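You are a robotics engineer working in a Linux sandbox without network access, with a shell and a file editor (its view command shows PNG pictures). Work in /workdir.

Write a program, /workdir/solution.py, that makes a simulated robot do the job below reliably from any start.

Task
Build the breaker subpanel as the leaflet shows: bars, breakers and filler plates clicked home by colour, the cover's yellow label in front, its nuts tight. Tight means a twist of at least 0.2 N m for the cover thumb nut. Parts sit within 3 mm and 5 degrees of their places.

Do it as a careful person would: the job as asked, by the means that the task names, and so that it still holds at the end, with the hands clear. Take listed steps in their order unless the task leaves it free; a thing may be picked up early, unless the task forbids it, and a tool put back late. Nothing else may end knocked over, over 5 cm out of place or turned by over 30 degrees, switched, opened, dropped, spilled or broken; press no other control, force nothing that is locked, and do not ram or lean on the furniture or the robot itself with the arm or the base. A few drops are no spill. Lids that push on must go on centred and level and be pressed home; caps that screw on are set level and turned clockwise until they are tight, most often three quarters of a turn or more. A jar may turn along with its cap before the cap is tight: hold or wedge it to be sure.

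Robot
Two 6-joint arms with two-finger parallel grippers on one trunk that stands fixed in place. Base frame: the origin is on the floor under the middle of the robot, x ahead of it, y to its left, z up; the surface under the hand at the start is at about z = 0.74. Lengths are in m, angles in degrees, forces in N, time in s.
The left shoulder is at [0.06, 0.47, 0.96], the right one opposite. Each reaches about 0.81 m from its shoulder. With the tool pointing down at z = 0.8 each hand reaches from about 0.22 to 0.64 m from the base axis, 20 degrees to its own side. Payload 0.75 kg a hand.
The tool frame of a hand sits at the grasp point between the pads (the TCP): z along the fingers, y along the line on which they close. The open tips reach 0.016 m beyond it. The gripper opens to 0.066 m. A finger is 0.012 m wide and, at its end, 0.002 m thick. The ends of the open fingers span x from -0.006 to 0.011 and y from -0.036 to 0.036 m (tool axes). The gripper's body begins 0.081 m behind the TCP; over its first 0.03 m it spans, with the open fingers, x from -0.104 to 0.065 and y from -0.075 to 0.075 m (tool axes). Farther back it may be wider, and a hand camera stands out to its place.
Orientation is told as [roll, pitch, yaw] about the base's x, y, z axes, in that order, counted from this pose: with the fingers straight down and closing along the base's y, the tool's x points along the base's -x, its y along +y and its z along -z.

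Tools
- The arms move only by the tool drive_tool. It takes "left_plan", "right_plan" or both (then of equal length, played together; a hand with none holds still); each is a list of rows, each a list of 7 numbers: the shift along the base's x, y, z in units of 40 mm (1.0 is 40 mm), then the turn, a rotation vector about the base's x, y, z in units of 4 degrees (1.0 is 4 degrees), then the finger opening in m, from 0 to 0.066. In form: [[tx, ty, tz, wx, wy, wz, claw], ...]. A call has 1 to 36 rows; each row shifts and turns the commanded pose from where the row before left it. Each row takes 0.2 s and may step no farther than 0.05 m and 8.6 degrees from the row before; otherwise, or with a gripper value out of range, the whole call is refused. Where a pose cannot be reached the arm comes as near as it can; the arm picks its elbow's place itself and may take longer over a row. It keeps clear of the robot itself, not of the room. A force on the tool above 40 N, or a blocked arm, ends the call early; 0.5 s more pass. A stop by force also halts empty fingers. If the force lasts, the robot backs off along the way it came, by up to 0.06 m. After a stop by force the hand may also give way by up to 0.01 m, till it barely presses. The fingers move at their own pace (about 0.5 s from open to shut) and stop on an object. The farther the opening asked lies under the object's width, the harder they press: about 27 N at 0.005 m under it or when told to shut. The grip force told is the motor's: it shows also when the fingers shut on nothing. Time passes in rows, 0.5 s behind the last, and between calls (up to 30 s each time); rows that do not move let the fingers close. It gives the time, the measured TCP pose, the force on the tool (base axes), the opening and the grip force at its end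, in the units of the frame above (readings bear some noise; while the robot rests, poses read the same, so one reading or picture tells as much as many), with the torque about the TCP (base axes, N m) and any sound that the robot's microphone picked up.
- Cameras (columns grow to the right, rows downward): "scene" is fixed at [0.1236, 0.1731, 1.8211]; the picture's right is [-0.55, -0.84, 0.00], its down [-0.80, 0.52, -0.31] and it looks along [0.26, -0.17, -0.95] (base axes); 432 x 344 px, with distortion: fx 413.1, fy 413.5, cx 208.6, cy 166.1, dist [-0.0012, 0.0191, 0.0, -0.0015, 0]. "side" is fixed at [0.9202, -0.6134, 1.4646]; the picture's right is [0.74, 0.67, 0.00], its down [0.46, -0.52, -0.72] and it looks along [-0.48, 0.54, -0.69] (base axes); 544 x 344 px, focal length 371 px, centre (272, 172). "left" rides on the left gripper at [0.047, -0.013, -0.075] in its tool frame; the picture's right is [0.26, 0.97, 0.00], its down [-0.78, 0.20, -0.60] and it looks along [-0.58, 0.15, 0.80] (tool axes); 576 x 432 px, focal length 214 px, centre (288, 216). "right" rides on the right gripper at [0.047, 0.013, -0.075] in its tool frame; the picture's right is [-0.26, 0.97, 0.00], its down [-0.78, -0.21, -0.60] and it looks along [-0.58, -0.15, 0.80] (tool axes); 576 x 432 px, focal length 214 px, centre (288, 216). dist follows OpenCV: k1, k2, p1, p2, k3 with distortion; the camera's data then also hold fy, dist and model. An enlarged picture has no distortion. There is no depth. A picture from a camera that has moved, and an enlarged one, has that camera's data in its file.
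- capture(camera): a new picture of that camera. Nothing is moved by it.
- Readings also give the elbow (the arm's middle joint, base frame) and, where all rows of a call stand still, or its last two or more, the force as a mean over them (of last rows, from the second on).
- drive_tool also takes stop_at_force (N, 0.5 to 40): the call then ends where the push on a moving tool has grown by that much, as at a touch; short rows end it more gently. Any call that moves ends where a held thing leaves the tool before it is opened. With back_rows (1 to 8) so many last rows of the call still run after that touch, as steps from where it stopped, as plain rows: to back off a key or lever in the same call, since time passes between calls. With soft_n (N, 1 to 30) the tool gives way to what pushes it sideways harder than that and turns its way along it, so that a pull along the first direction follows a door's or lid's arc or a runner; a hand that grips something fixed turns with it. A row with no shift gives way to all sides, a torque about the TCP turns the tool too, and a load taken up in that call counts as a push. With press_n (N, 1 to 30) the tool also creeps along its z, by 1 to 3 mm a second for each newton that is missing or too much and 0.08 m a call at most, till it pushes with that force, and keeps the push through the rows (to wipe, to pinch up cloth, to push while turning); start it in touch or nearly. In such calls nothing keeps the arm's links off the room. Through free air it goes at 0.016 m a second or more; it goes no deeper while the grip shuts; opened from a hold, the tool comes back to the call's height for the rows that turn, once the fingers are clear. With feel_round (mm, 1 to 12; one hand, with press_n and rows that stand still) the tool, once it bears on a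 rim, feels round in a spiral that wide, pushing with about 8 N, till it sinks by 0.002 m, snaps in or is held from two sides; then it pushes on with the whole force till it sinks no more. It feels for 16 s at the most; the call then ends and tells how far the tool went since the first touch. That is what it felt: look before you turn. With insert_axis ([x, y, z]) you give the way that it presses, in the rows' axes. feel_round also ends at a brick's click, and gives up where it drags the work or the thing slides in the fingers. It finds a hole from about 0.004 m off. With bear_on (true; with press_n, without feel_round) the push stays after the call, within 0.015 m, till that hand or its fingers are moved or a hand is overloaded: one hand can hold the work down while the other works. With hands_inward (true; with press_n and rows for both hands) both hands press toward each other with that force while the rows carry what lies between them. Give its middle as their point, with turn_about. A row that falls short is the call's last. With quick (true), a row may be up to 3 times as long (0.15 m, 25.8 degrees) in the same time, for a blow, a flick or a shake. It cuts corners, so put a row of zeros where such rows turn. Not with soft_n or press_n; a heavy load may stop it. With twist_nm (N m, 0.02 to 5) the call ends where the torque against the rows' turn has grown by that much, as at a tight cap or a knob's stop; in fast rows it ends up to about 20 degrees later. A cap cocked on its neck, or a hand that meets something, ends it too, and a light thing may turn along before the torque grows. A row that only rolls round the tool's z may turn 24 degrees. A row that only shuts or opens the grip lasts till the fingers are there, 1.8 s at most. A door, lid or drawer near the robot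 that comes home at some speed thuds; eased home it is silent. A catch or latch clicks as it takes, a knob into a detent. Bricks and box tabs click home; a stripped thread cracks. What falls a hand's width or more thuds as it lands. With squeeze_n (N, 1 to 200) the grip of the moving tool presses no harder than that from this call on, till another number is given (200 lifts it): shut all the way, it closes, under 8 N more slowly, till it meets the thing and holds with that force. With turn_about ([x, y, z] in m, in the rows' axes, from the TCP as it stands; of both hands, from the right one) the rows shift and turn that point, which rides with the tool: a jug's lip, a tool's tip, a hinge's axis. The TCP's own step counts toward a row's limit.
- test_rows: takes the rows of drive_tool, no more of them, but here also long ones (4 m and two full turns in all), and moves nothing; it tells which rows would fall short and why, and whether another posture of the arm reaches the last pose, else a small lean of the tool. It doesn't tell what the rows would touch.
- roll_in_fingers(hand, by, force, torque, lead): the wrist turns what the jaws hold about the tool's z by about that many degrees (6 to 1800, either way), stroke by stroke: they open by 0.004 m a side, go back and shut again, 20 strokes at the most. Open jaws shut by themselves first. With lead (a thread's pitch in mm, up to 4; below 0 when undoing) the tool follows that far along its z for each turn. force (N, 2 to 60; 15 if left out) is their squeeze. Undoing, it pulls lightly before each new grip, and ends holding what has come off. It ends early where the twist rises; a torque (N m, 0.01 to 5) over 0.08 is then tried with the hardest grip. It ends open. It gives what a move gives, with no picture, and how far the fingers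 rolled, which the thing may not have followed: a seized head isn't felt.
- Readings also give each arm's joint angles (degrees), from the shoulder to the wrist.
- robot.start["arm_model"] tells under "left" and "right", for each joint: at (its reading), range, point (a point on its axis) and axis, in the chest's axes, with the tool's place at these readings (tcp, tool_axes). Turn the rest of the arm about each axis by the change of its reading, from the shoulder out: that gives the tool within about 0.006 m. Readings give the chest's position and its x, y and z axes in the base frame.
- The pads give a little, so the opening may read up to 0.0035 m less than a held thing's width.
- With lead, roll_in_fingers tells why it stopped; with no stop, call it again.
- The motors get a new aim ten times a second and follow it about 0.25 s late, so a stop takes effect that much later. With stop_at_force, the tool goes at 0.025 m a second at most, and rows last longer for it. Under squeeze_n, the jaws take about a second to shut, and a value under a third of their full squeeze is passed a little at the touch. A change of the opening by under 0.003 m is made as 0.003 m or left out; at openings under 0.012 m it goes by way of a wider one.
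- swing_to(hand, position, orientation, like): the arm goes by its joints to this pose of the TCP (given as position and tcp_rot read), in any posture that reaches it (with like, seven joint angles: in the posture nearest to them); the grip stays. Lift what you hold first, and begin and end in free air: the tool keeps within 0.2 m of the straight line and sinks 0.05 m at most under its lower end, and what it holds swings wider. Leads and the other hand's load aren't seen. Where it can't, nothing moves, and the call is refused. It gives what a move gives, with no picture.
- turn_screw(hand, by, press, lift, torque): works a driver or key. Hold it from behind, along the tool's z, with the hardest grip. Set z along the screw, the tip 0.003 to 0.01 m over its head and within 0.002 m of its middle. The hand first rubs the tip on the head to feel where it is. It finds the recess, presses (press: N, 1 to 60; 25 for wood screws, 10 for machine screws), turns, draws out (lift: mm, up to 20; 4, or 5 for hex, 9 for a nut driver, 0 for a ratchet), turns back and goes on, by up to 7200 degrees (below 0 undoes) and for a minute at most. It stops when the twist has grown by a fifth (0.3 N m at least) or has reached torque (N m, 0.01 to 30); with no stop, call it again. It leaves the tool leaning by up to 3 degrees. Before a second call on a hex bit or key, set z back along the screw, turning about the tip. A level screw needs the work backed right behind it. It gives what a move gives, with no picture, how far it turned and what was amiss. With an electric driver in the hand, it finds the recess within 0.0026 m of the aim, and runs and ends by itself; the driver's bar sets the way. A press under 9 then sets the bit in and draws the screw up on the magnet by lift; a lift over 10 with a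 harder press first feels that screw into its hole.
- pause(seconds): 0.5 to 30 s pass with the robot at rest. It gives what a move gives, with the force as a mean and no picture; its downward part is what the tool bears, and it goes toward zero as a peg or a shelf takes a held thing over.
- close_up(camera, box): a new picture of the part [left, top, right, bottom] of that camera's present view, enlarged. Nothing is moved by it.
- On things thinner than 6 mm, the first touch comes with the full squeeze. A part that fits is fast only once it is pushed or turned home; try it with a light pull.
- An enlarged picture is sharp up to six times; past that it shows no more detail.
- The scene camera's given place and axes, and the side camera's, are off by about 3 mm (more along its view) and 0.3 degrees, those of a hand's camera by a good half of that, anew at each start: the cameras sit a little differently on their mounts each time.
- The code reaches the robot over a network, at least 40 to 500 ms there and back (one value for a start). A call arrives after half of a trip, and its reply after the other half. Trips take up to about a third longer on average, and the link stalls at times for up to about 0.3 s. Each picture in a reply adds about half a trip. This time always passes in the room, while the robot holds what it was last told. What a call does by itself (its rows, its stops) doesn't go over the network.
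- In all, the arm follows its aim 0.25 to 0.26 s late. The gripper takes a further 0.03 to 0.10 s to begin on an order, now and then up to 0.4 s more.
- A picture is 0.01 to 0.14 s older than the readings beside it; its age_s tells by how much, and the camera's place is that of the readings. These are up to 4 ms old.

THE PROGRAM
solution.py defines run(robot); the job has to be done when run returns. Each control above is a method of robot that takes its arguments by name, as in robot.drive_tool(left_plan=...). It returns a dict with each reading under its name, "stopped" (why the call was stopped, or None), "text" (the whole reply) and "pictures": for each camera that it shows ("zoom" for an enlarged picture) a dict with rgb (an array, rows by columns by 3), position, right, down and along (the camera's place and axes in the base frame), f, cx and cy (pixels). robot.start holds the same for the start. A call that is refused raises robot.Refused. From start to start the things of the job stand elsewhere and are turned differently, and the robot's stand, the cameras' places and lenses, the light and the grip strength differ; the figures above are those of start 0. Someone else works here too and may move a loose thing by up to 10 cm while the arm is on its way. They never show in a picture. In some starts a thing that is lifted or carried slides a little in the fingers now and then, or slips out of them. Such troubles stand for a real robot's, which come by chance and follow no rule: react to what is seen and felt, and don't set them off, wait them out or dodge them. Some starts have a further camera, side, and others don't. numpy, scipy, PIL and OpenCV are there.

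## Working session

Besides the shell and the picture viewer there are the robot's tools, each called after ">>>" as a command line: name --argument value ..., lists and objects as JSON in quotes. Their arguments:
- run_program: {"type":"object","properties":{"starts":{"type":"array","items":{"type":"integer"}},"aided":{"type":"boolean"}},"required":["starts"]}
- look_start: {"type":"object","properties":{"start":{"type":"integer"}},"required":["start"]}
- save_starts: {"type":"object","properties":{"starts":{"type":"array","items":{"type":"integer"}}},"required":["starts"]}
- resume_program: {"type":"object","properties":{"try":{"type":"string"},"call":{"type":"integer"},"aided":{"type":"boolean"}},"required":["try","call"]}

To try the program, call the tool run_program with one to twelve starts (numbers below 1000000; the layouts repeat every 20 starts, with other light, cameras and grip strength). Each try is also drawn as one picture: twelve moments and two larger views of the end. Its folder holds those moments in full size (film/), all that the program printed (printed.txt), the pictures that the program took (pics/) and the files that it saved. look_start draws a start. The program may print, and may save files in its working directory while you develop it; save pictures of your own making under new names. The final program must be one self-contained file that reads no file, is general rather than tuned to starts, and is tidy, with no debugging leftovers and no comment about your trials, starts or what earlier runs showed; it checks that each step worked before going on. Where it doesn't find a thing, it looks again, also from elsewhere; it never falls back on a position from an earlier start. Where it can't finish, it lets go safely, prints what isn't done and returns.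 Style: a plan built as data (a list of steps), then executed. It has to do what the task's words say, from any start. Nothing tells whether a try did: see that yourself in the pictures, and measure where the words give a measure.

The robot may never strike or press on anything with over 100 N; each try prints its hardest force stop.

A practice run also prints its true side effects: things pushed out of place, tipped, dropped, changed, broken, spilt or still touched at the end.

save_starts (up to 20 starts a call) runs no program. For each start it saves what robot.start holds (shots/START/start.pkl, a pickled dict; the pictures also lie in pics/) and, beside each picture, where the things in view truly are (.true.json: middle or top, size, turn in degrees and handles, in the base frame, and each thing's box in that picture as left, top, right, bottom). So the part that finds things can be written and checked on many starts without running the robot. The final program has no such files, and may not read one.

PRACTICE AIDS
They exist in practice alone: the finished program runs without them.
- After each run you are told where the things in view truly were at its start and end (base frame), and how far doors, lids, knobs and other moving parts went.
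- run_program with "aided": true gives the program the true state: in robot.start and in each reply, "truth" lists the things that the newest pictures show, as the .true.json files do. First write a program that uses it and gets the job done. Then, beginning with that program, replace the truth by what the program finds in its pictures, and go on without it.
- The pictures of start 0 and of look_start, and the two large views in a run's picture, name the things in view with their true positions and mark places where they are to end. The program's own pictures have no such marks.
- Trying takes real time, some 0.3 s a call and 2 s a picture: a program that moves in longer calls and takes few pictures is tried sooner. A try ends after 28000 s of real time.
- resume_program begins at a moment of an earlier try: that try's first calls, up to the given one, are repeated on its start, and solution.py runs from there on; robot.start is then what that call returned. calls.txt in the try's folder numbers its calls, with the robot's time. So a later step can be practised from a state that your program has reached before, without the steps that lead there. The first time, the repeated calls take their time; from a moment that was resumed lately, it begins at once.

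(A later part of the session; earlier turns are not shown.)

```bash
cd /workdir && cat src/a_head.py src/b_solids.py src/c_vision.py src/d_chain.py
```

```text
"""Builds the breaker subpanel: bars, main breaker, two rows of breakers, cover, nuts and filler plates.

The arms' own readings are off by millimetres and degrees, so every fine move is steered by the hand's camera:
solid models of the box and of the parts are fitted to the edges in its pictures.
"""
from collections import Counter, namedtuple
from copy import copy
from functools import cache

import cv2
import numpy as np
from scipy.optimize import linear_sum_assignment
from scipy.spatial.transform import Rotation

MM = 0.001
X, Y, Z = np.eye(3)


# ---------------------------------------------------------------- poses

def unit(v):
    v = np.asarray(v, float)
    return v / np.linalg.norm(v, axis=-1, keepdims=True)


def turn(axis, degrees):
    return Rotation.from_rotvec(unit(axis) * np.radians(degrees)).as_matrix()


def pose(place=(0, 0, 0), axes=np.eye(3)):
    T = np.eye(4)
    T[:3, :3], T[:3, 3] = axes, place
    return T


def inv(T):
    return pose(-T[:3, :3].T @ T[:3, 3], T[:3, :3].T)


def apply(T, points):
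    return np.asarray(points, float) @ T[:3, :3].T + T[:3, 3]


def shifted(T, by):
    return pose(by) @ T


def rotvec(R):
    return Rotation.from_matrix(R[:3, :3]).as_rotvec()


def nudged(T, twist, about=None):
    """T shifted by twist[:3] and turned by the rotation vector twist[3:] about a point (its origin if none)."""
    about = T[:3, 3] if about is None else about
    R = Rotation.from_rotvec(twist[3:]).as_matrix()
    return pose(about + twist[:3] - R @ about, R) @ T


def gap(A, B):
    """The twist that takes pose A to pose B."""
    return np.concatenate([B[:3, 3] - A[:3, 3], rotvec(B[:3, :3] @ A[:3, :3].T)])


def between(A, B, share):
    return nudged(A, gap(A, B) * share)


def degrees_apart(a, b):
    return np.degrees(np.arccos(np.clip(unit(a) @ unit(b), -1, 1)))


def heading(v):
    return np.degrees(np.arctan2(v[1], v[0]))


def wrapped(angle, period=360):
    return (angle + period / 2) % period - period / 2


# ---------------------------------------------------------------- solid models

SIDES = 16


class Solid:
    """A convex body between two polygons with as many corners (in mm). Smooth ones have no creases at their sides."""

    def __init__(self, low, high, colour, smooth=False, trusted=True):
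        n = len(low)
        self.corners = np.vstack([low, high]) * MM
        faces = [list(range(n)), list(range(n, 2 * n))] + [[i, (i + 1) % n, n + (i + 1) % n, n + i] for i in range(n)]
        planes = []
        for face in faces:
            ring = self.corners[face]
            normal = unit(np.cross(ring - ring.mean(0), np.roll(ring, -1, 0) - ring.mean(0)).sum(0))
            normal *= np.sign(normal @ (ring.mean(0) - self.corners.mean(0)))
            planes.append([*normal, (ring @ normal).max()])
        self.planes = np.array(planes)
        self.edges = np.array([e for i in range(n) for e in (
            (i, (i + 1) % n, 0, 2 + i, 0), (n + i, n + (i + 1) % n, 1, 2 + i, 0),
            (i, n + i, 2 + (i - 1) % n, 2 + i, int(smooth)))])
        self.colour, self.trusted = np.array(colour, float), trusted

    def moved(self, T):
        twin = copy(self)
        normals = self.planes[:, :3] @ T[:3, :3].T
        twin.corners = apply(T, self.corners)
        twin.planes = np.column_stack([normals, self.planes[:, 3] + normals @ T[:3, 3]])
        return twin


def prism(outline, axis, span, colour, **kind):
    """An outline in the two other axes, drawn out along the given axis."""
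    return Solid(*[np.insert(np.array(outline, float), axis, end, axis=1) for end in span], colour, **kind)


def block(xs, ys, zs, colour, **kind):
    return prism([(xs[0], ys[0]), (xs[1], ys[0]), (xs[1], ys[1]), (xs[0], ys[1])], 2, zs, colour, **kind)


def disc(middle, radius, zs, colour, axis=2, sides=SIDES, **kind):
    a = np.arange(sides) * 2 * np.pi / sides
    radius = radius * 2 / (1 + np.cos(np.pi / sides))
    return prism(np.stack([np.cos(a), np.sin(a)], 1) * radius + middle, axis, zs, colour, smooth=True, **kind)


def around(middle, size):
    return middle - size / 2, middle + size / 2


def cast(eye, rays, solids):
    """For rays from one eye: depth, colour and normal of the first of the (solid, pose) pairs that each one meets."""
    depth = np.full(len(rays), np.inf)
    colour, normal = np.zeros((len(rays), 3)), np.zeros((len(rays), 3))
    ahead = unit(rays)
    for solid, T in solids:
        corners = apply(T, solid.corners) - eye
        middle = corners.mean(0)
        size = ((corners - middle) ** 2).sum(1).max()
        near = np.flatnonzero(middle @ middle - np.maximum(ahead @ middle, 0) ** 2 <= size)
        if not len(near):
            continue
        normals = solid.planes[:, :3] @ T[:3, :3].T
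        rate = rays[near] @ normals.T
        rate[np.abs(rate) < 1e-12] = 1e-12
        t = (solid.planes[:, 3] + normals @ (T[:3, 3] - eye)) / rate
        entries = np.where(rate < 0, t, -np.inf)
        entry = entries.max(1)
        hit = (entry <= np.where(rate > 0, t, np.inf).min(1)) & (entry > 0) & (entry < depth[near])
        which = near[hit]
        depth[which], colour[which], normal[which] = entry[hit], solid.colour, normals[entries[hit].argmax(1)]
    return depth, colour, normal


def placed(solids, T):
    return [(solid, T) for solid in solids]


# ---------------------------------------------------------------- fitting models to pictures

class View:
    """A picture with its camera: `frame` has the picture's right, down and along as its axes."""

    def __init__(self, picture, correction=np.eye(4)):
        self.rgb = np.asarray(picture["rgb"])
        self.image = cv2.GaussianBlur(self.rgb.astype(np.float32), (0, 0), 0.7)
        u, _, vt = np.linalg.svd(np.stack([picture["right"], picture["down"], picture["along"]], 1))
        self.told = pose(picture["position"], u @ vt)
        self.frame = correction @ self.told
        self.f, self.centre = picture["f"], np.array([picture["cx"], picture["cy"]])
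        self.size = np.array(self.rgb.shape[1::-1])

    @property
    def eye(self):
        return self.frame[:3, 3]

    def project(self, points):
        p = apply(inv(self.frame), points)
        return self.centre + self.f * p[..., :2] / np.maximum(p[..., 2:], 1e-3)

    def depth(self, points):
        return (points - self.eye) @ self.frame[:3, 2]

    def rays(self, pixels):
        flat = (pixels - self.centre) / self.f
        return np.concatenate([flat, np.ones_like(flat[..., :1])], -1) @ self.frame[:3, :3].T

    def on_level(self, pixels, z):
        rays = self.rays(np.asarray(pixels, float))
        return self.eye + rays * (z - self.eye[2]) / rays[..., 2:]

    def shows(self, pixels, margin=0):
        return ((pixels > margin) & (pixels < self.size - margin)).all(-1)

    def colours(self, pixels):
        at = (np.atleast_2d(pixels) - 0.5).astype(np.float32)
        at = at.reshape(len(at), -1, 2)
        seen = cv2.remap(self.image, at[..., 0], at[..., 1], cv2.INTER_LINEAR, borderMode=cv2.BORDER_REPLICATE)
        return seen.reshape(*np.shape(pixels)[:-1], 3)


def expected_colours(view, pixels, solids):
    """What the models should look like at these pixels, and how deep they lie there."""
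    depth, colour, normal = cast(view.eye, view.rays(pixels), solids)
    colour = colour * (0.6 + 0.4 * np.clip(normal[:, 2:], 0, 1) ** 2)
    colour[~np.isfinite(depth)] = WOOD
    return depth, colour


class Outline:
    """Points along those edges of a body that a view should show, each with the colour step across it."""

    def __init__(self, view, solids, T, others=(), spacing=6.0):
        self.view = view
        eye = apply(inv(T), view.eye)
        ends, source = [], []
        for s, solid in enumerate(solids):
            front = solid.planes[:, :3] @ eye > solid.planes[:, 3]
            a, b, smooth = front[solid.edges[:, 2]], front[solid.edges[:, 3]], solid.edges[:, 4] > 0
            pairs = solid.edges[np.where(smooth, a ^ b, a | b) & solid.trusted, :2]
            ends.append(solid.corners[pairs])
            source.append(np.insert(pairs, 0, s, axis=1))
        ends, source = np.vstack(ends), np.vstack(source)
        nearest = np.maximum(view.depth(apply(T, ends)).min(1), 0.06)
        length = np.linalg.norm(ends[:, 1] - ends[:, 0], axis=1) * view.f / nearest
        counts = np.where(length > 2, np.maximum(length // spacing, 1), 0).astype(int)
        edge = np.repeat(np.arange(len(ends)), counts)
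        share = (np.arange(len(edge)) - np.repeat(np.cumsum(counts) - counts, counts) + 0.5) / counts[edge]
        way = ends[edge, 1] - ends[edge, 0]
        local = ends[edge, 0] + way * share[:, None]
        points = apply(T, local)
        pixels, depth = view.project(points), view.depth(points)
        tangent = view.project(apply(T, local + unit(way) * 1e-4)) - pixels
        keep = view.shows(pixels, 3) & (depth > 0.02) & (np.linalg.norm(tangent, axis=1) * depth / view.f > 2e-5)
        pixels, depth, tangent = pixels[keep], depth[keep], unit(tangent[keep])
        normal = tangent @ [[0, 1], [-1, 0]]
        probes = pixels + np.array([-0.8, -0.02, 0.02, 0.8])[:, None, None] * normal
        deep, colour = expected_colours(view, probes.reshape(-1, 2), placed(solids, T) + list(others))
        deep, colour = deep.reshape(4, -1), colour.reshape(4, -1, 3)
        step = colour[3] - colour[0]
        contrast = np.linalg.norm(step, axis=1) / (np.linalg.norm(colour[0] + colour[3], axis=1) / 2 + 40)
        good = (deep[1:3].min(0) > depth - 0.3 * MM) & (deep[[0, 3]].min(0) > depth - 8 * MM) & (contrast > 0.12)
        good &= np.abs(colour[1] - colour[2]).sum(1) > 1
        self.local, self.source, self.share = local[keep][good], source[edge][keep][good], share[keep][good]
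        self.pixels, self.normal, self.tangent = pixels[good], normal[good], tangent[good]
        self.step, self.contrast = unit(step[good]), np.minimum(contrast[good], 0.7)

    def __len__(self):
        return len(self.pixels)

    def search(self, reach):
        """Looks across each point, up to `reach` pixels either way, for colour steps of the expected kind."""
        self.reach = reach = int(np.ceil(reach)) + 1
        offsets = np.arange(-reach - 1, reach + 2)
        line = self.pixels[:, None] + offsets[:, None] * self.normal[:, None]
        profile = sum(self.view.colours(line + k * self.tangent[:, None]) for k in (-1.5, 0, 1.5)) / 3
        rise = profile[:, 2:] - profile[:, :-2]
        along = np.einsum("nsc,nc->ns", rise, self.step)
        likeness = np.clip(along / (np.linalg.norm(rise, axis=2) + 1e-6), 0, 1) ** 2
        level = np.linalg.norm(profile[:, 1:-1], axis=2) + 40
        self.score = np.tanh(np.maximum(along / level - 0.015, 0) / (0.35 * self.contrast[:, None])) * likeness
        self.score *= self.view.shows(line[:, 1:-1], 1)
        a, b, c = along[:, :-2], along[:, 1:-1], along[:, 2:]
        strength = np.where((b > a) & (b >= c), self.score[:, 1:-1], 0)
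        where = offsets[2:-2] + np.clip(0.5 * (a - c) / np.minimum(a - 2 * b + c, -1e-6), -0.5, 0.5)
        best = np.argsort(-strength, 1)[:, :4]
        self.found, self.strength = np.take_along_axis(where, best, 1), np.take_along_axis(strength, best, 1)

    def across(self, points):
        return ((self.view.project(points) - self.pixels) * self.normal).sum(-1)

    def support(self, poses, blur):
        """How well the found steps bear out each of these poses of the body."""
        score = cv2.GaussianBlur(self.score.astype(np.float32), (2 * int(2 * blur) + 1, 1), blur)
        points = np.einsum("kij,nj->kni", poses[:, :3, :3], self.local) + poses[:, None, :3, 3]
        index = np.rint(self.across(points)).astype(int) + self.reach
        inside = (index >= 0) & (index < score.shape[1])
        return (score[np.arange(len(self)), np.where(inside, index, 0)] * inside) @ self.contrast

    def match(self, points, width):
        """For each point: how far its likeliest step lies off (pixels), and the weight that this deserves."""
        off = self.found - self.across(points)[:, None]
        belief = self.strength * np.exp(-0.5 * (off / width) ** 2)
        total = belief.sum(1)
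        return (belief * off).sum(1) / (total + 1e-9), total / (total + 0.25) * self.contrast / 0.7

    def slopes(self, points, about):
        """How each point moves across its edge with a twist of the body about a point."""
        view = self.view
        p = apply(inv(view.frame), points)
        grad = np.column_stack([self.normal, -(self.normal * p[:, :2]).sum(1) / p[:, 2]]) * view.f / p[:, 2:]
        grad = grad @ view.frame[:3, :3].T
        return np.hstack([grad, np.cross(points - about, grad)])


class Fit:
    """The outcome of a fit: the pose, the share of the outline that was found, and the pose's covariance."""

    def __init__(self, T, share=0.0, count=0, covariance=np.eye(6), about=np.zeros(3)):
        self.T, self.share, self.count, self.covariance, self.about = T, share, count, covariance, about

    def doubt(self, point):
        """The standard deviation of where this point of the body lies."""
        J = np.hstack([np.eye(3), -np.cross(np.eye(3), point - self.about)])
        return np.sqrt(np.linalg.eigvalsh(J @ self.covariance @ J.T).max())


def freedom(shift, degrees, axes=np.eye(3)):
    """Twists (as columns) by which a pose may be off: shifts in mm along, and turns about, the given axes."""
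    spread = np.concatenate([np.broadcast_to(shift, 3) * MM, np.radians(np.broadcast_to(degrees, 3))])
    return np.kron(np.eye(2), axes[:3, :3]) * np.maximum(spread, 1e-7)


def fit(views, solids, T, free, others=(), about=None, spacing=6.0, draws=1500):
    """Fits the pose T of a body to the views. `free` tells how far it may be off (one standard deviation)."""
    about = T[:3, 3] if about is None else about
    state, covariance = np.zeros(6), np.eye(6)
    rng = np.random.default_rng(0)
    result = Fit(T)
    for stage in range(3):
        now = nudged(T, free @ state, about)
        outlines = [o for o in (Outline(v, solids, now, others, spacing) for v in views) if len(o)]
        if sum(map(len, outlines)) < 10:
            return result
        widths = (1.6, 1.2, 0.9, 0.7, 0.7)
        if stage == 0:
            spread = max(np.percentile(np.linalg.norm(o.slopes(apply(now, o.local), about) @ free, axis=1), 90)
                         for o in outlines)
            for o in outlines:
                o.search(np.clip(2.5 * spread, 5, 60))
            scale = 1.0
            while scale * spread > 2.0:
                trials = state + scale * np.vstack([np.zeros(6), rng.normal(size=(draws, 6))])
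                twists = trials @ free.T
                R = Rotation.from_rotvec(twists[:, 3:]).as_matrix()
                poses = np.tile(np.eye(4), (len(trials), 1, 1))
                poses[:, :3, :3] = R @ T[:3, :3]
                poses[:, :3, 3] = R @ (T[:3, 3] - about) + about + twists[:, :3]
                blur = max(1.0, 0.2 * scale * spread)
                merit = sum(o.support(poses, blur) for o in outlines) * np.exp(-0.004 * (trials ** 2).sum(1))
                state, scale = trials[merit.argmax()], scale * 0.4
            widths = (3.0, 2.4, 1.8, 1.4, 1.0)
        else:
            for o in outlines:
                o.search(6 if stage == 1 else 3)
            widths = (2.4,) * (stage == 1) * 2 + widths
        for width in widths:
            now = nudged(T, free @ state, about)
            H, g, found = np.eye(6), -state, 0.0
            for o in outlines:
                points = apply(now, o.local)
                off, weight = o.match(points, width)
                J = o.slopes(points, about) @ free
                found += weight.sum()
                weight = weight / (4 * width ** 2)
                H, g = H + J.T @ (J * weight[:, None]), g + J.T @ (weight * off)
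            covariance = np.linalg.inv(H)
            state = state + covariance @ g
        whole = sum(o.contrast.sum() / 0.7 for o in outlines)
        result = Fit(nudged(T, free @ state, about), found / (0.8 * whole), found, free @ covariance @ free.T, about)
    return result


# ---------------------------------------------------------------- the arms' kinematics

DOWN = np.diag([-1.0, 1.0, -1.0])
HAND_AXES = np.array([[0.0, 0, 1], [0, 1, 0], [-1, 0, 0]])


def spin(axis, angle):
    c, s = np.cos(angle), np.sin(angle)
    i, j = (axis + 1) % 3, (axis + 2) % 3
    R = np.eye(3)
    R[i, i], R[i, j], R[j, i], R[j, j] = c, -s, s, c
    return R


class Chain:
    """Waist, shoulder, elbow, forearm roll, wrist pitch and tool roll, in radians and alike for both arms."""

    def __init__(self, start, side):
        model = start["arm_model"][side]
        points = np.array(model["point"])
        mirror = np.sign(model["axis"][0][2])
        self.signs = np.array([mirror, 1, 1, mirror, 1, mirror])
        self.shoulder = points[1] + np.array(start["chest position"])
        upper = points[3] - points[1]
        self.upper, self.fore = np.linalg.norm(upper), np.linalg.norm(points[5] - points[3])
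        self.hand = np.linalg.norm(np.array(model["tcp"]) - points[5])
        self.kink = np.arctan2(np.hypot(*upper[:2]), upper[2]) - np.radians(model["at"][1])
        self.limits = np.sort(np.radians(np.delete(model["range"], 2, 0)) * self.signs[:, None])

    def angles(self, told):
        return np.radians(np.delete(told, 2)) * self.signs

    def links(self, q):
        """The tool's pose, and each joint's axis with a point on it."""
        waist = spin(2, q[0])
        elbow = self.shoulder + waist @ spin(1, q[1] + self.kink) @ Z * self.upper
        fore = waist @ spin(1, q[1] + q[2] - np.pi / 2)
        wrist = elbow + fore[:, 0] * self.fore
        hand = fore @ spin(0, q[3]) @ spin(1, q[4])
        tool = pose(wrist + hand[:, 0] * self.hand, hand @ spin(0, q[5]) @ HAND_AXES)
        axes = np.array([Z, waist[:, 1], waist[:, 1], fore[:, 0], hand[:, 1], hand[:, 0]])
        return tool, axes, np.array([self.shoulder, self.shoulder, elbow, wrist, wrist, wrist])

    def forward(self, q):
        return self.links(q)[0]

    def jacobian(self, q, point=None):
        tool, axes, points = self.links(q)
        return np.hstack([np.cross(axes, (tool[:3, 3] if point is None else point) - points), axes]).T

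    def stretch(self, T):
        return np.linalg.norm(T[:3, 3] - T[:3, 2] * self.hand - self.shoulder)

    def inverse(self, T):
        """The joint angles for a tool pose, with the elbow up and the wrist bent down. Too far: the arm is straight."""
        w = T[:3, 3] - T[:3, 2] * self.hand - self.shoulder
        a, b, c = self.upper, self.fore, np.linalg.norm(w)
        bend = np.arccos(np.clip((c * c - a * a - b * b) / (2 * a * b), -1, 1))
        lean = np.arctan2(np.hypot(w[0], w[1]), w[2]) - np.arctan2(b * np.sin(bend), a + b * np.cos(bend))
        waist = np.arctan2(w[1], w[0])
        M = (spin(2, waist) @ spin(1, lean + bend - np.pi / 2)).T @ T[:3, :3] @ HAND_AXES.T
        return np.array([waist, lean - self.kink, bend + self.kink, np.arctan2(M[1, 0], -M[2, 0]),
                         np.arccos(np.clip(M[0, 0], -1, 1)), np.arctan2(M[0, 1], M[0, 2])])
```

```bash
cd /workdir && cat src/e_models.py src/f_survey.py
```

```text
# ---------------------------------------------------------------- the kit (mm; the origin is on the board, under the box's middle)

WOOD, BOARD, PINE = (175, 150, 100), (105, 95, 70), (160, 120, 70)
STEEL, SILVER, BRASS, COPPER = (145, 160, 180), (200, 200, 200), (175, 145, 60), (185, 105, 55)
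BLACK, SLATE = (50, 50, 54), (62, 64, 70)
COLOURS = {"white": (205, 215, 220), "green": (55, 145, 80), "red": (205, 55, 55), "blue": (60, 100, 190),
           "yellow": (225, 200, 50), "orange": (215, 105, 35), "steel": STEEL, "silver": (190, 205, 225)}
BOTH = (-1, 1)
PITCH, ROW, PAN, RIM, SHEET = 26.22, 43.0, 11.0, 53.0, 2.0
HOLDER, HOLDER_FLOOR, STUD, STUD_TOP, RIB = 121.0, 25.0, (89.0, 134.0), 69.4, 125.0


def roofed(xs, ys, zs, rise, inset, colour):
    (x0, x1), (y0, y1) = sorted(xs), sorted(ys)
    rings = [[(x0 + i, y0 + i, z), (x1 - i, y0 + i, z), (x1 - i, y1 - i, z), (x0 + i, y1 - i, z)]
             for i, z in ((0, zs[1]), (inset, zs[1] + rise))]
    return [block(xs, ys, zs, colour), Solid(*rings, colour, trusted=False)]


def box_model():
    solids = [block((-102, 102), (-147, 147), (0, 4), (70, 82, 95), trusted=False),
              block((-91, 91), (-96.5, 96.5), (4, PAN), SLATE),
              *roofed((-5.3, 5.3), (-96.5, 96.5), (PAN, 19), 3, 3.5, SLATE)]
    for s in BOTH:
        tint, y = COLOURS["white" if s > 0 else "green"], s * HOLDER
        solids += [block((s * 105, s * 102), (-150, 150), (0, RIM), STEEL),
                   block((-105, 105), (s * 150, s * 147), (0, RIM), STEEL),
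                   block(around(s * ROW, 14), (-88, 88), (PAN, PAN + 0.3), COPPER),
                   block((-62, 62), around(y, 21.8), (4, HOLDER_FLOOR), tint),
                   *roofed((s * 80.9, s * 91), (-96.5, 96.5), (PAN, 16.8), 2.5, 3.5, SLATE)]
        solids += [block(around(s * ROW, 28), around(k * PITCH, 2), (PAN, 20), (130, 70, 40)) for k in range(-3, 4)]
        for t in BOTH:
            solids += [block((s * 76, s * 104), (t * 121, t * 149), (RIM - 3, RIM), STEEL),
                       disc((s * STUD[0], t * STUD[1]), 2.2, (RIM, STUD_TOP), SILVER, sides=8),
                       block((-50, 50), (y + t * 6.6, y + t * 10.9), (HOLDER_FLOOR, 28.3), tint),
                       block((t * 55.6, t * 62), around(y, 21.8), (HOLDER_FLOOR, 28.3), tint)]
    return solids


def breaker_model(colour):
    poles = (-0.5, 0.5) if colour == "yellow" else (0,)
    more = PITCH * (len(poles) - 1)
    width, digits = around(0, 24.6 + more), 100 if more else 235
    return [block((-36.8, 36.8), width, (0, 39.7), BLACK), block((-21.7, 21.7), width, (39.7, 57.6), BLACK),
            block((-3.9, 3.9), around(0, 11.9 + more), (57.6, 68.2), COLOURS[colour]),
            block((-20.15, 20.15), around(0, 21.4 + more), (57.6, 57.85), COLOURS[colour]),
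            *[block(around(s * 12.5, 9), around(0, 14), (57.85, 57.9), np.add(COLOURS[colour], digits) / 2, trusted=False)
              for s in BOTH],
            block((-25.3, 25.3), around(0, 24.9 + more), (15.6, 33.9), (255, 255, 255)),
            *[disc((s * 29.55, p * PITCH), 3.5, (39.7, 40), SILVER, sides=8) for s in BOTH for p in poles]]


def bar_model(colour):
    return [block((-55, 55), (-6, 6), (0, 14), BRASS if colour == "green" else (160, 160, 155)),
            block((-49.8, 49.8), (-6.25, 6.25), (10, 14.6), COLOURS[colour]),
            *[disc(((k - 3.5) * 12.58, 0), 3.3, (14.6, 16.5), (175, 175, 175), sides=8) for k in range(8)]]


def cover_model(colour):
    sheet, paint = (0, SHEET), (SHEET, SHEET + 0.1)
    solids = [block((-19.6, 19.6), (-92.6, 92.6), sheet, STEEL), block((-11, 11), (-75, 75), paint, (235, 235, 235)),
              block((-97, -75), (-65, 65), paint, COLOURS["yellow"])]
    for s in BOTH:
        solids += [block((s * 66.5, s * 105), (-92.6, 92.6), sheet, STEEL),
                   block((-105, 105), (s * 92.6, s * 150), sheet, STEEL),
                   block((-39.5, 39.5), around(s * RIB, 11.7), (SHEET, 18.6), STEEL),
                   *[disc((t * STUD[0], s * STUD[1]), 4.1, paint, BLACK, sides=8) for t in BOTH]]
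    return solids


def filler_model(colour):
    tint = COLOURS[colour]
    return [block((-22.5, 22.5), (-12.2, 12.2), (0, 5), tint), block((-28, 28), (-12.5, 12.5), (5, 7), tint),
            block((-15.7, 15.7), (-5.9, 5.9), (7, 27.5), tint)]


def nut_model(colour):
    return [disc((0, 0), 12.8, (0, 14), COLOURS[colour]), disc((0, 0), 3.2, (14, 14.1), BLACK, sides=8)]


MODELS = {"bar": bar_model, "breaker": breaker_model, "main": breaker_model, "cover": cover_model,
          "nut": nut_model, "filler": filler_model}
BOARD_SPAN, BOARD_THICK, BATTEN = np.array([(-210, 120), (-485, 405)]), 12.0, 12.0
BOX = box_model()
BENCH = [block(*BOARD_SPAN, (-BOARD_THICK, 0), BOARD, trusted=False),
         block((-260, 600), (-800, 800), (-40, -BOARD_THICK), WOOD, trusted=False)]


class Part:
    """A part of the kit and where it was last seen. `home` tells that it has been fitted."""

    def __init__(self, kind, colour, T):
        self.kind, self.colour, self.T, self.home = kind, colour, T, False

    def __str__(self):
        return f"{self.colour} {self.kind}"

    @property
    def solids(self):
        return model(self.kind, self.colour)

    @property
    def corners(self):
        return np.vstack([solid.corners for solid in self.solids])

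    @property
    def middle(self):
        return apply(self.T, (self.corners.min(0) + self.corners.max(0)) / 2)

    @property
    def upright(self):
        return self.T[2, 2] > 0.9


def solids_of(parts):
    return [pair for part in parts for pair in placed(part.solids, part.T)]


@cache
def model(kind, colour):
    return MODELS[kind](colour)


def rests(kind, colour):
    """The ways in which a part can lie on the board, each with the turn after which it looks the same again."""
    if kind == "cover":
        return [(pose(Z * BATTEN * MM), 360)]
    if kind == "nut":
        return [(np.eye(4), 10)]
    if kind == "filler":
        return [(np.eye(4), 180)]
    return [(np.eye(4), 180), (pose(Z * model(kind, colour)[0].corners[:, 1].max(), turn(X, 90)), 360)]


def ground(place):
    """The height of what carries a loose part here: the board, or the table beside it."""
    on_board = ((place[:2] > BOARD_SPAN[:, 0] * MM) & (place[:2] < BOARD_SPAN[:, 1] * MM)).all()
    return 0.0 if on_board else -BOARD_THICK * MM


TIP = np.array([3.0, 0.0, 15.5]) * MM


def finger_model(width):
    sections = [(15.5, -2.5, 8.5, 0, 2.5), (-35, -16, 21, 2.5, 20), (-57, -21, 33, 3, 23), (-81, -15, 30, 3, 24)]
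    rings = [[[(x, s * (width / 2 + y), z) for x, y in ((x0, y0), (x1, y0), (x1, y1), (x0, y1))]
              for z, x0, x1, y0, y1 in sections] for s in BOTH]
    return [Solid(a, b, BLACK, trusted=False) for finger in rings for a, b in zip(finger, finger[1:])]


# ---------------------------------------------------------------- finding things with the fixed camera

def top_view(views, xs, ys, z):
    """What the views show on a level, as an array over these x and y."""
    points = np.stack(np.broadcast_arrays(xs[:, None], ys[None], z), -1)
    image, best = np.full(points.shape, 100, np.float32), np.zeros(points.shape[:2])
    for view in views:
        pixels = view.project(points)
        margin = np.minimum(pixels, view.size - pixels).min(-1)
        better = margin > best
        image[better], best[better] = view.colours(pixels)[better], margin[better]
    return image


def features(colours):
    """Two channels of hue, in which board, table and shadows are nearly alike, and one of brightness."""
    r, g, b = np.moveaxis(np.log(np.asarray(colours, np.float32) + 15), -1, 0)
    return np.stack([r - g, b - (r + g) / 2, 0.5 * np.maximum(np.maximum(r, g), b)], -1)


def correlation(image, template, mask):
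    """Normalised correlation, with a mask for each channel. Flat stretches of the image score low."""
    def sums(values, kernel):
        return cv2.matchTemplate(np.ascontiguousarray(values), np.ascontiguousarray(kernel), cv2.TM_CCORR)
    area = mask.sum((0, 1))
    template = template - (template * mask).sum((0, 1)) / area
    own_spread = (template ** 2 * mask).sum()
    spread = sums(image ** 2, mask) - sum(sums(image[..., c], mask[..., c]) ** 2 / area[c] for c in range(3))
    return sums(image, template * mask) / np.sqrt(own_spread * (np.maximum(spread, 0) + 0.1 * own_spread))


def masks(body, ring):
    """Hue counts on a body and round it, brightness on the body alone."""
    body = body.astype(np.float32)
    wider = cv2.dilate(body, np.ones((2 * ring + 1,) * 2))
    return np.dstack([wider, wider, body])


def likenesses(views, solids, rest, period, span, grain, count, level=None):
    """The poses, with a score for each, at which the views look most like this body seen from above."""
    corners = apply(rest, np.vstack([solid.corners for solid in solids]))
    middle = (corners.min(0) + corners.max(0)) / 2 * [1, 1, 0]
    half = int(np.linalg.norm((corners - middle)[:, :2], axis=1).max() / grain) + 4
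    steps = np.arange(-half, half + 1) * grain
    grid = np.stack(np.broadcast_arrays(steps[:, None], steps[None], -10.0), -1)
    depth, colour, _ = cast(middle + 10 * Z, grid.reshape(-1, 3), placed(solids, rest))
    height = 10 - 10 * depth
    colour[~np.isfinite(depth)] = BOARD
    if level is None:
        level = np.median(height[colour.max(1) > 140])
    layers = [cv2.GaussianBlur(features(colour).reshape(grid.shape), (0, 0), 0.8),
              masks((height > level - 0.02).reshape(grid.shape[:2]), 2)]
    xs, ys = [np.arange(low - half * grain, high + half * grain, grain) for low, high in span]
    image = cv2.GaussianBlur(features(top_view(views, xs, ys, level)), (0, 0), 0.6)
    yaws = np.arange(0, period, 10 if half * grain < 0.06 else 6)
    scores = [correlation(image, *[cv2.warpAffine(layer, cv2.getRotationMatrix2D((half, half), float(yaw), 1),
                                                  grid.shape[:2]) for layer in layers]) for yaw in yaws]
    best, which = np.max(scores, 0), np.argmax(scores, 0)
    peaks = np.argwhere(best == cv2.dilate(best, np.ones((9, 9))))
    return [(best[i, j], pose((xs[i + half], ys[j + half], 0), turn(Z, yaws[which[i, j]])) @ shifted(rest, -middle))
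            for i, j in sorted(peaks, key=lambda peak: -best[tuple(peak)])[:count]]


def resemblance(view, part, others):
    """How well the picture agrees with the part at its pose (up to 1), leaving out what others hide."""
    pixels = view.project(apply(part.T, part.corners))
    low, high = pixels.min(0), pixels.max(0)
    step = (high - low).max() / 50
    grid = np.stack(np.meshgrid(*[np.arange(a - 5 * step, b + 5 * step, step) for a, b in zip(low, high)]), -1)
    depth, colour = expected_colours(view, grid.reshape(-1, 2), placed(part.solids, part.T))
    behind, backdrop = expected_colours(view, grid.reshape(-1, 2), others)
    body = depth < behind
    colour[~body] = backdrop[~body]
    mask = masks(body.reshape(grid.shape[:2]), 4) * view.shows(grid)[..., None]
    if mask[..., 2].sum() < 20:
        return 0.0
    expected, seen = [cv2.GaussianBlur(features(c).reshape(mask.shape), (0, 0), 0.8) for c in (colour, view.colours(grid))]
    return float(correlation(seen, expected, mask)[0, 0])


def framing(view, points):
    """The box for a close-up that holds these points."""
    pixels = view.project(points)
    low, high = pixels.min(0), pixels.max(0)
    half = np.clip(((high - low) / view.size).max(), 1 / 6, 1) * view.size / 2
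    middle = np.clip((low + high) / 2, half, view.size - half)
    return [int(v) for v in (*(middle - half), *(middle + half))]


def region(middle, half):
    return np.asarray(middle) + np.array([(i, j, k) for i in BOTH for j in BOTH for k in BOTH]) * half


class Overview:
    """The fixed camera, with its place told by the box: `base` takes the robot's base frame to the box's."""

    def __init__(self, robot, camera):
        self.robot, self.camera = robot, camera
        self.correction = self.base = pose(-Z * (TABLE + BOARD_THICK * MM))

    def whole(self):
        return View(self.robot.capture(camera=self.camera)["pictures"][self.camera], self.correction)

    def close_up(self, points):
        box = framing(View(self.robot.start["pictures"][self.camera], self.correction), points)
        return View(self.robot.close_up(camera=self.camera, box=box)["pictures"]["zoom"], self.correction)

    def find_box(self):
        for _, T in likenesses([self.whole()], BOX, np.eye(4), 360, [(0.25, 0.8), (-0.4, 0.4)], 5 * MM, 3, 0.025):
            view = self.close_up(apply(T, region((0, 0, 0.03), (0.13, 0.17, 0.03))))
            found = fit([view], BOX, T, freedom([8, 8, 3], [0.3, 0.3, 2.5]), placed(BENCH, T))
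            found = fit([view], BOX, found.T, freedom(3, 0.3), placed(BENCH, T))
            if found.share > 0.5:
                self.correction = inv(found.T) @ self.correction
                self.base = inv(pose(found.T[:3, 3], turn(Z, heading(found.T[:3, 0])))) @ self.base
                return True
        return False

    def tiles(self):
        return [self.close_up(region((x, y, 0.03), (0.11, 0.13, 0.03)))
                for y in np.linspace(-0.46, 0.38, 5) for x in (-0.16, 0.05)]


TABLE = 0.74
SEARCHED = [(-0.235, 0.17), (-0.59, 0.51)]


def tint_of(views, part, others):
    """How much the coloured faces of a breaker look like each colour, as far as they can be seen."""
    points = apply(part.T, np.vstack([region((0, 0, 0.063), (0.002, 0.004, 0.003)),
                                      region((0, 0, 0.0577), (0.016, 0.009, 0))]))
    seen = []
    for view in views:
        pixels = view.project(points)
        _, colour, _ = cast(view.eye, view.rays(pixels), placed(part.solids, part.T) + others)
        shown = view.shows(pixels, 2) & (colour == COLOURS[part.colour]).all(1)
        seen += list(view.colours(pixels)[shown])
    hue = np.log(np.reshape(seen, (-1, 3)) + 15)
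    hue = (hue - hue.mean(1, keepdims=True)).sum(0) / (len(seen) + 2)
    return {name: hue @ unit(np.log(tint) - np.log(tint).mean()) for name, tint in COLOURS.items()}


def over_box(place):
    return (np.abs(place[:2]) < (0.11, 0.155)).all()


def overlapping(a, b):
    return any((solid.planes[:, :3] @ apply(inv(p.T), q.middle) - solid.planes[:, 3] < 4 * MM).all()
               for p, q in ((a, b), (b, a)) for solid in p.solids) or np.linalg.norm(a.middle - b.middle) < 0.015


def nearest(views, part):
    """The views that show a part best."""
    views = sorted(views, key=lambda view: np.linalg.norm(view.project(part.middle) - view.size / 2))
    return views[:4 if part.kind == "cover" else 1]


def merit(views, part, scenery):
    """Fits a part that lies flat to the views, and tells how well they bear it out."""
    found = fit(nearest(views, part), part.solids, part.T, freedom([3, 3, 0.5], [0, 0, 4]), scenery, part.middle, 4, 400)
    part.T = found.T
    return resemblance(nearest(views, part)[0], part, scenery) + found.share / 2


def still_there(views, part, parts):
    scenery = placed(BOX + BENCH, np.eye(4)) + solids_of(other for other in parts if other is not part)
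    return part.T[2, 3] < 0.04 and merit(views, part, scenery) > 0.95


def survey(views, wanted, known):
    """Finds the wanted parts, a list of (kind, colour), among the known ones. Gives those that it has found."""
    scenery = placed(BOX + BENCH, np.eye(4)) + solids_of(known)
    sightings = []
    for kind, colour in sorted(set(wanted)):
        count = 3 + [*wanted, *[(part.kind, part.colour) for part in known]].count((kind, colour))
        for rest, period in rests(kind, colour):
            grain = (4 if kind == "cover" else 2) * MM
            for score, T in likenesses(views, model(kind, colour), rest, period, SEARCHED, grain, count):
                part = Part(kind, colour, T)
                if score < 0.4 or over_box(part.middle) or any(overlapping(part, other) for other in known):
                    continue
                part.T = shifted(T, Z * ground(part.middle))
                sightings.append((merit(views, part, scenery), part))
    parts = []
    for score, part in sorted(sightings, key=lambda sighting: -sighting[0]):
        room = sum(kind == part.kind for kind, _ in wanted) > sum(other.kind == part.kind for other in parts)
        if score > 0.85 and room and not any(overlapping(part, other) for other in parts):
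            parts.append(part)
    breakers, colours = [part for part in parts if part.kind == "breaker"], [c for k, c in wanted if k == "breaker"]
    if breakers:
        tints = [tint_of(views, part, scenery + solids_of(p for p in parts if p is not part)) for part in breakers]
        for i, j in zip(*linear_sum_assignment([[-tint[colour] for colour in colours] for tint in tints])):
            breakers[i].colour = colours[j]
    return parts
```

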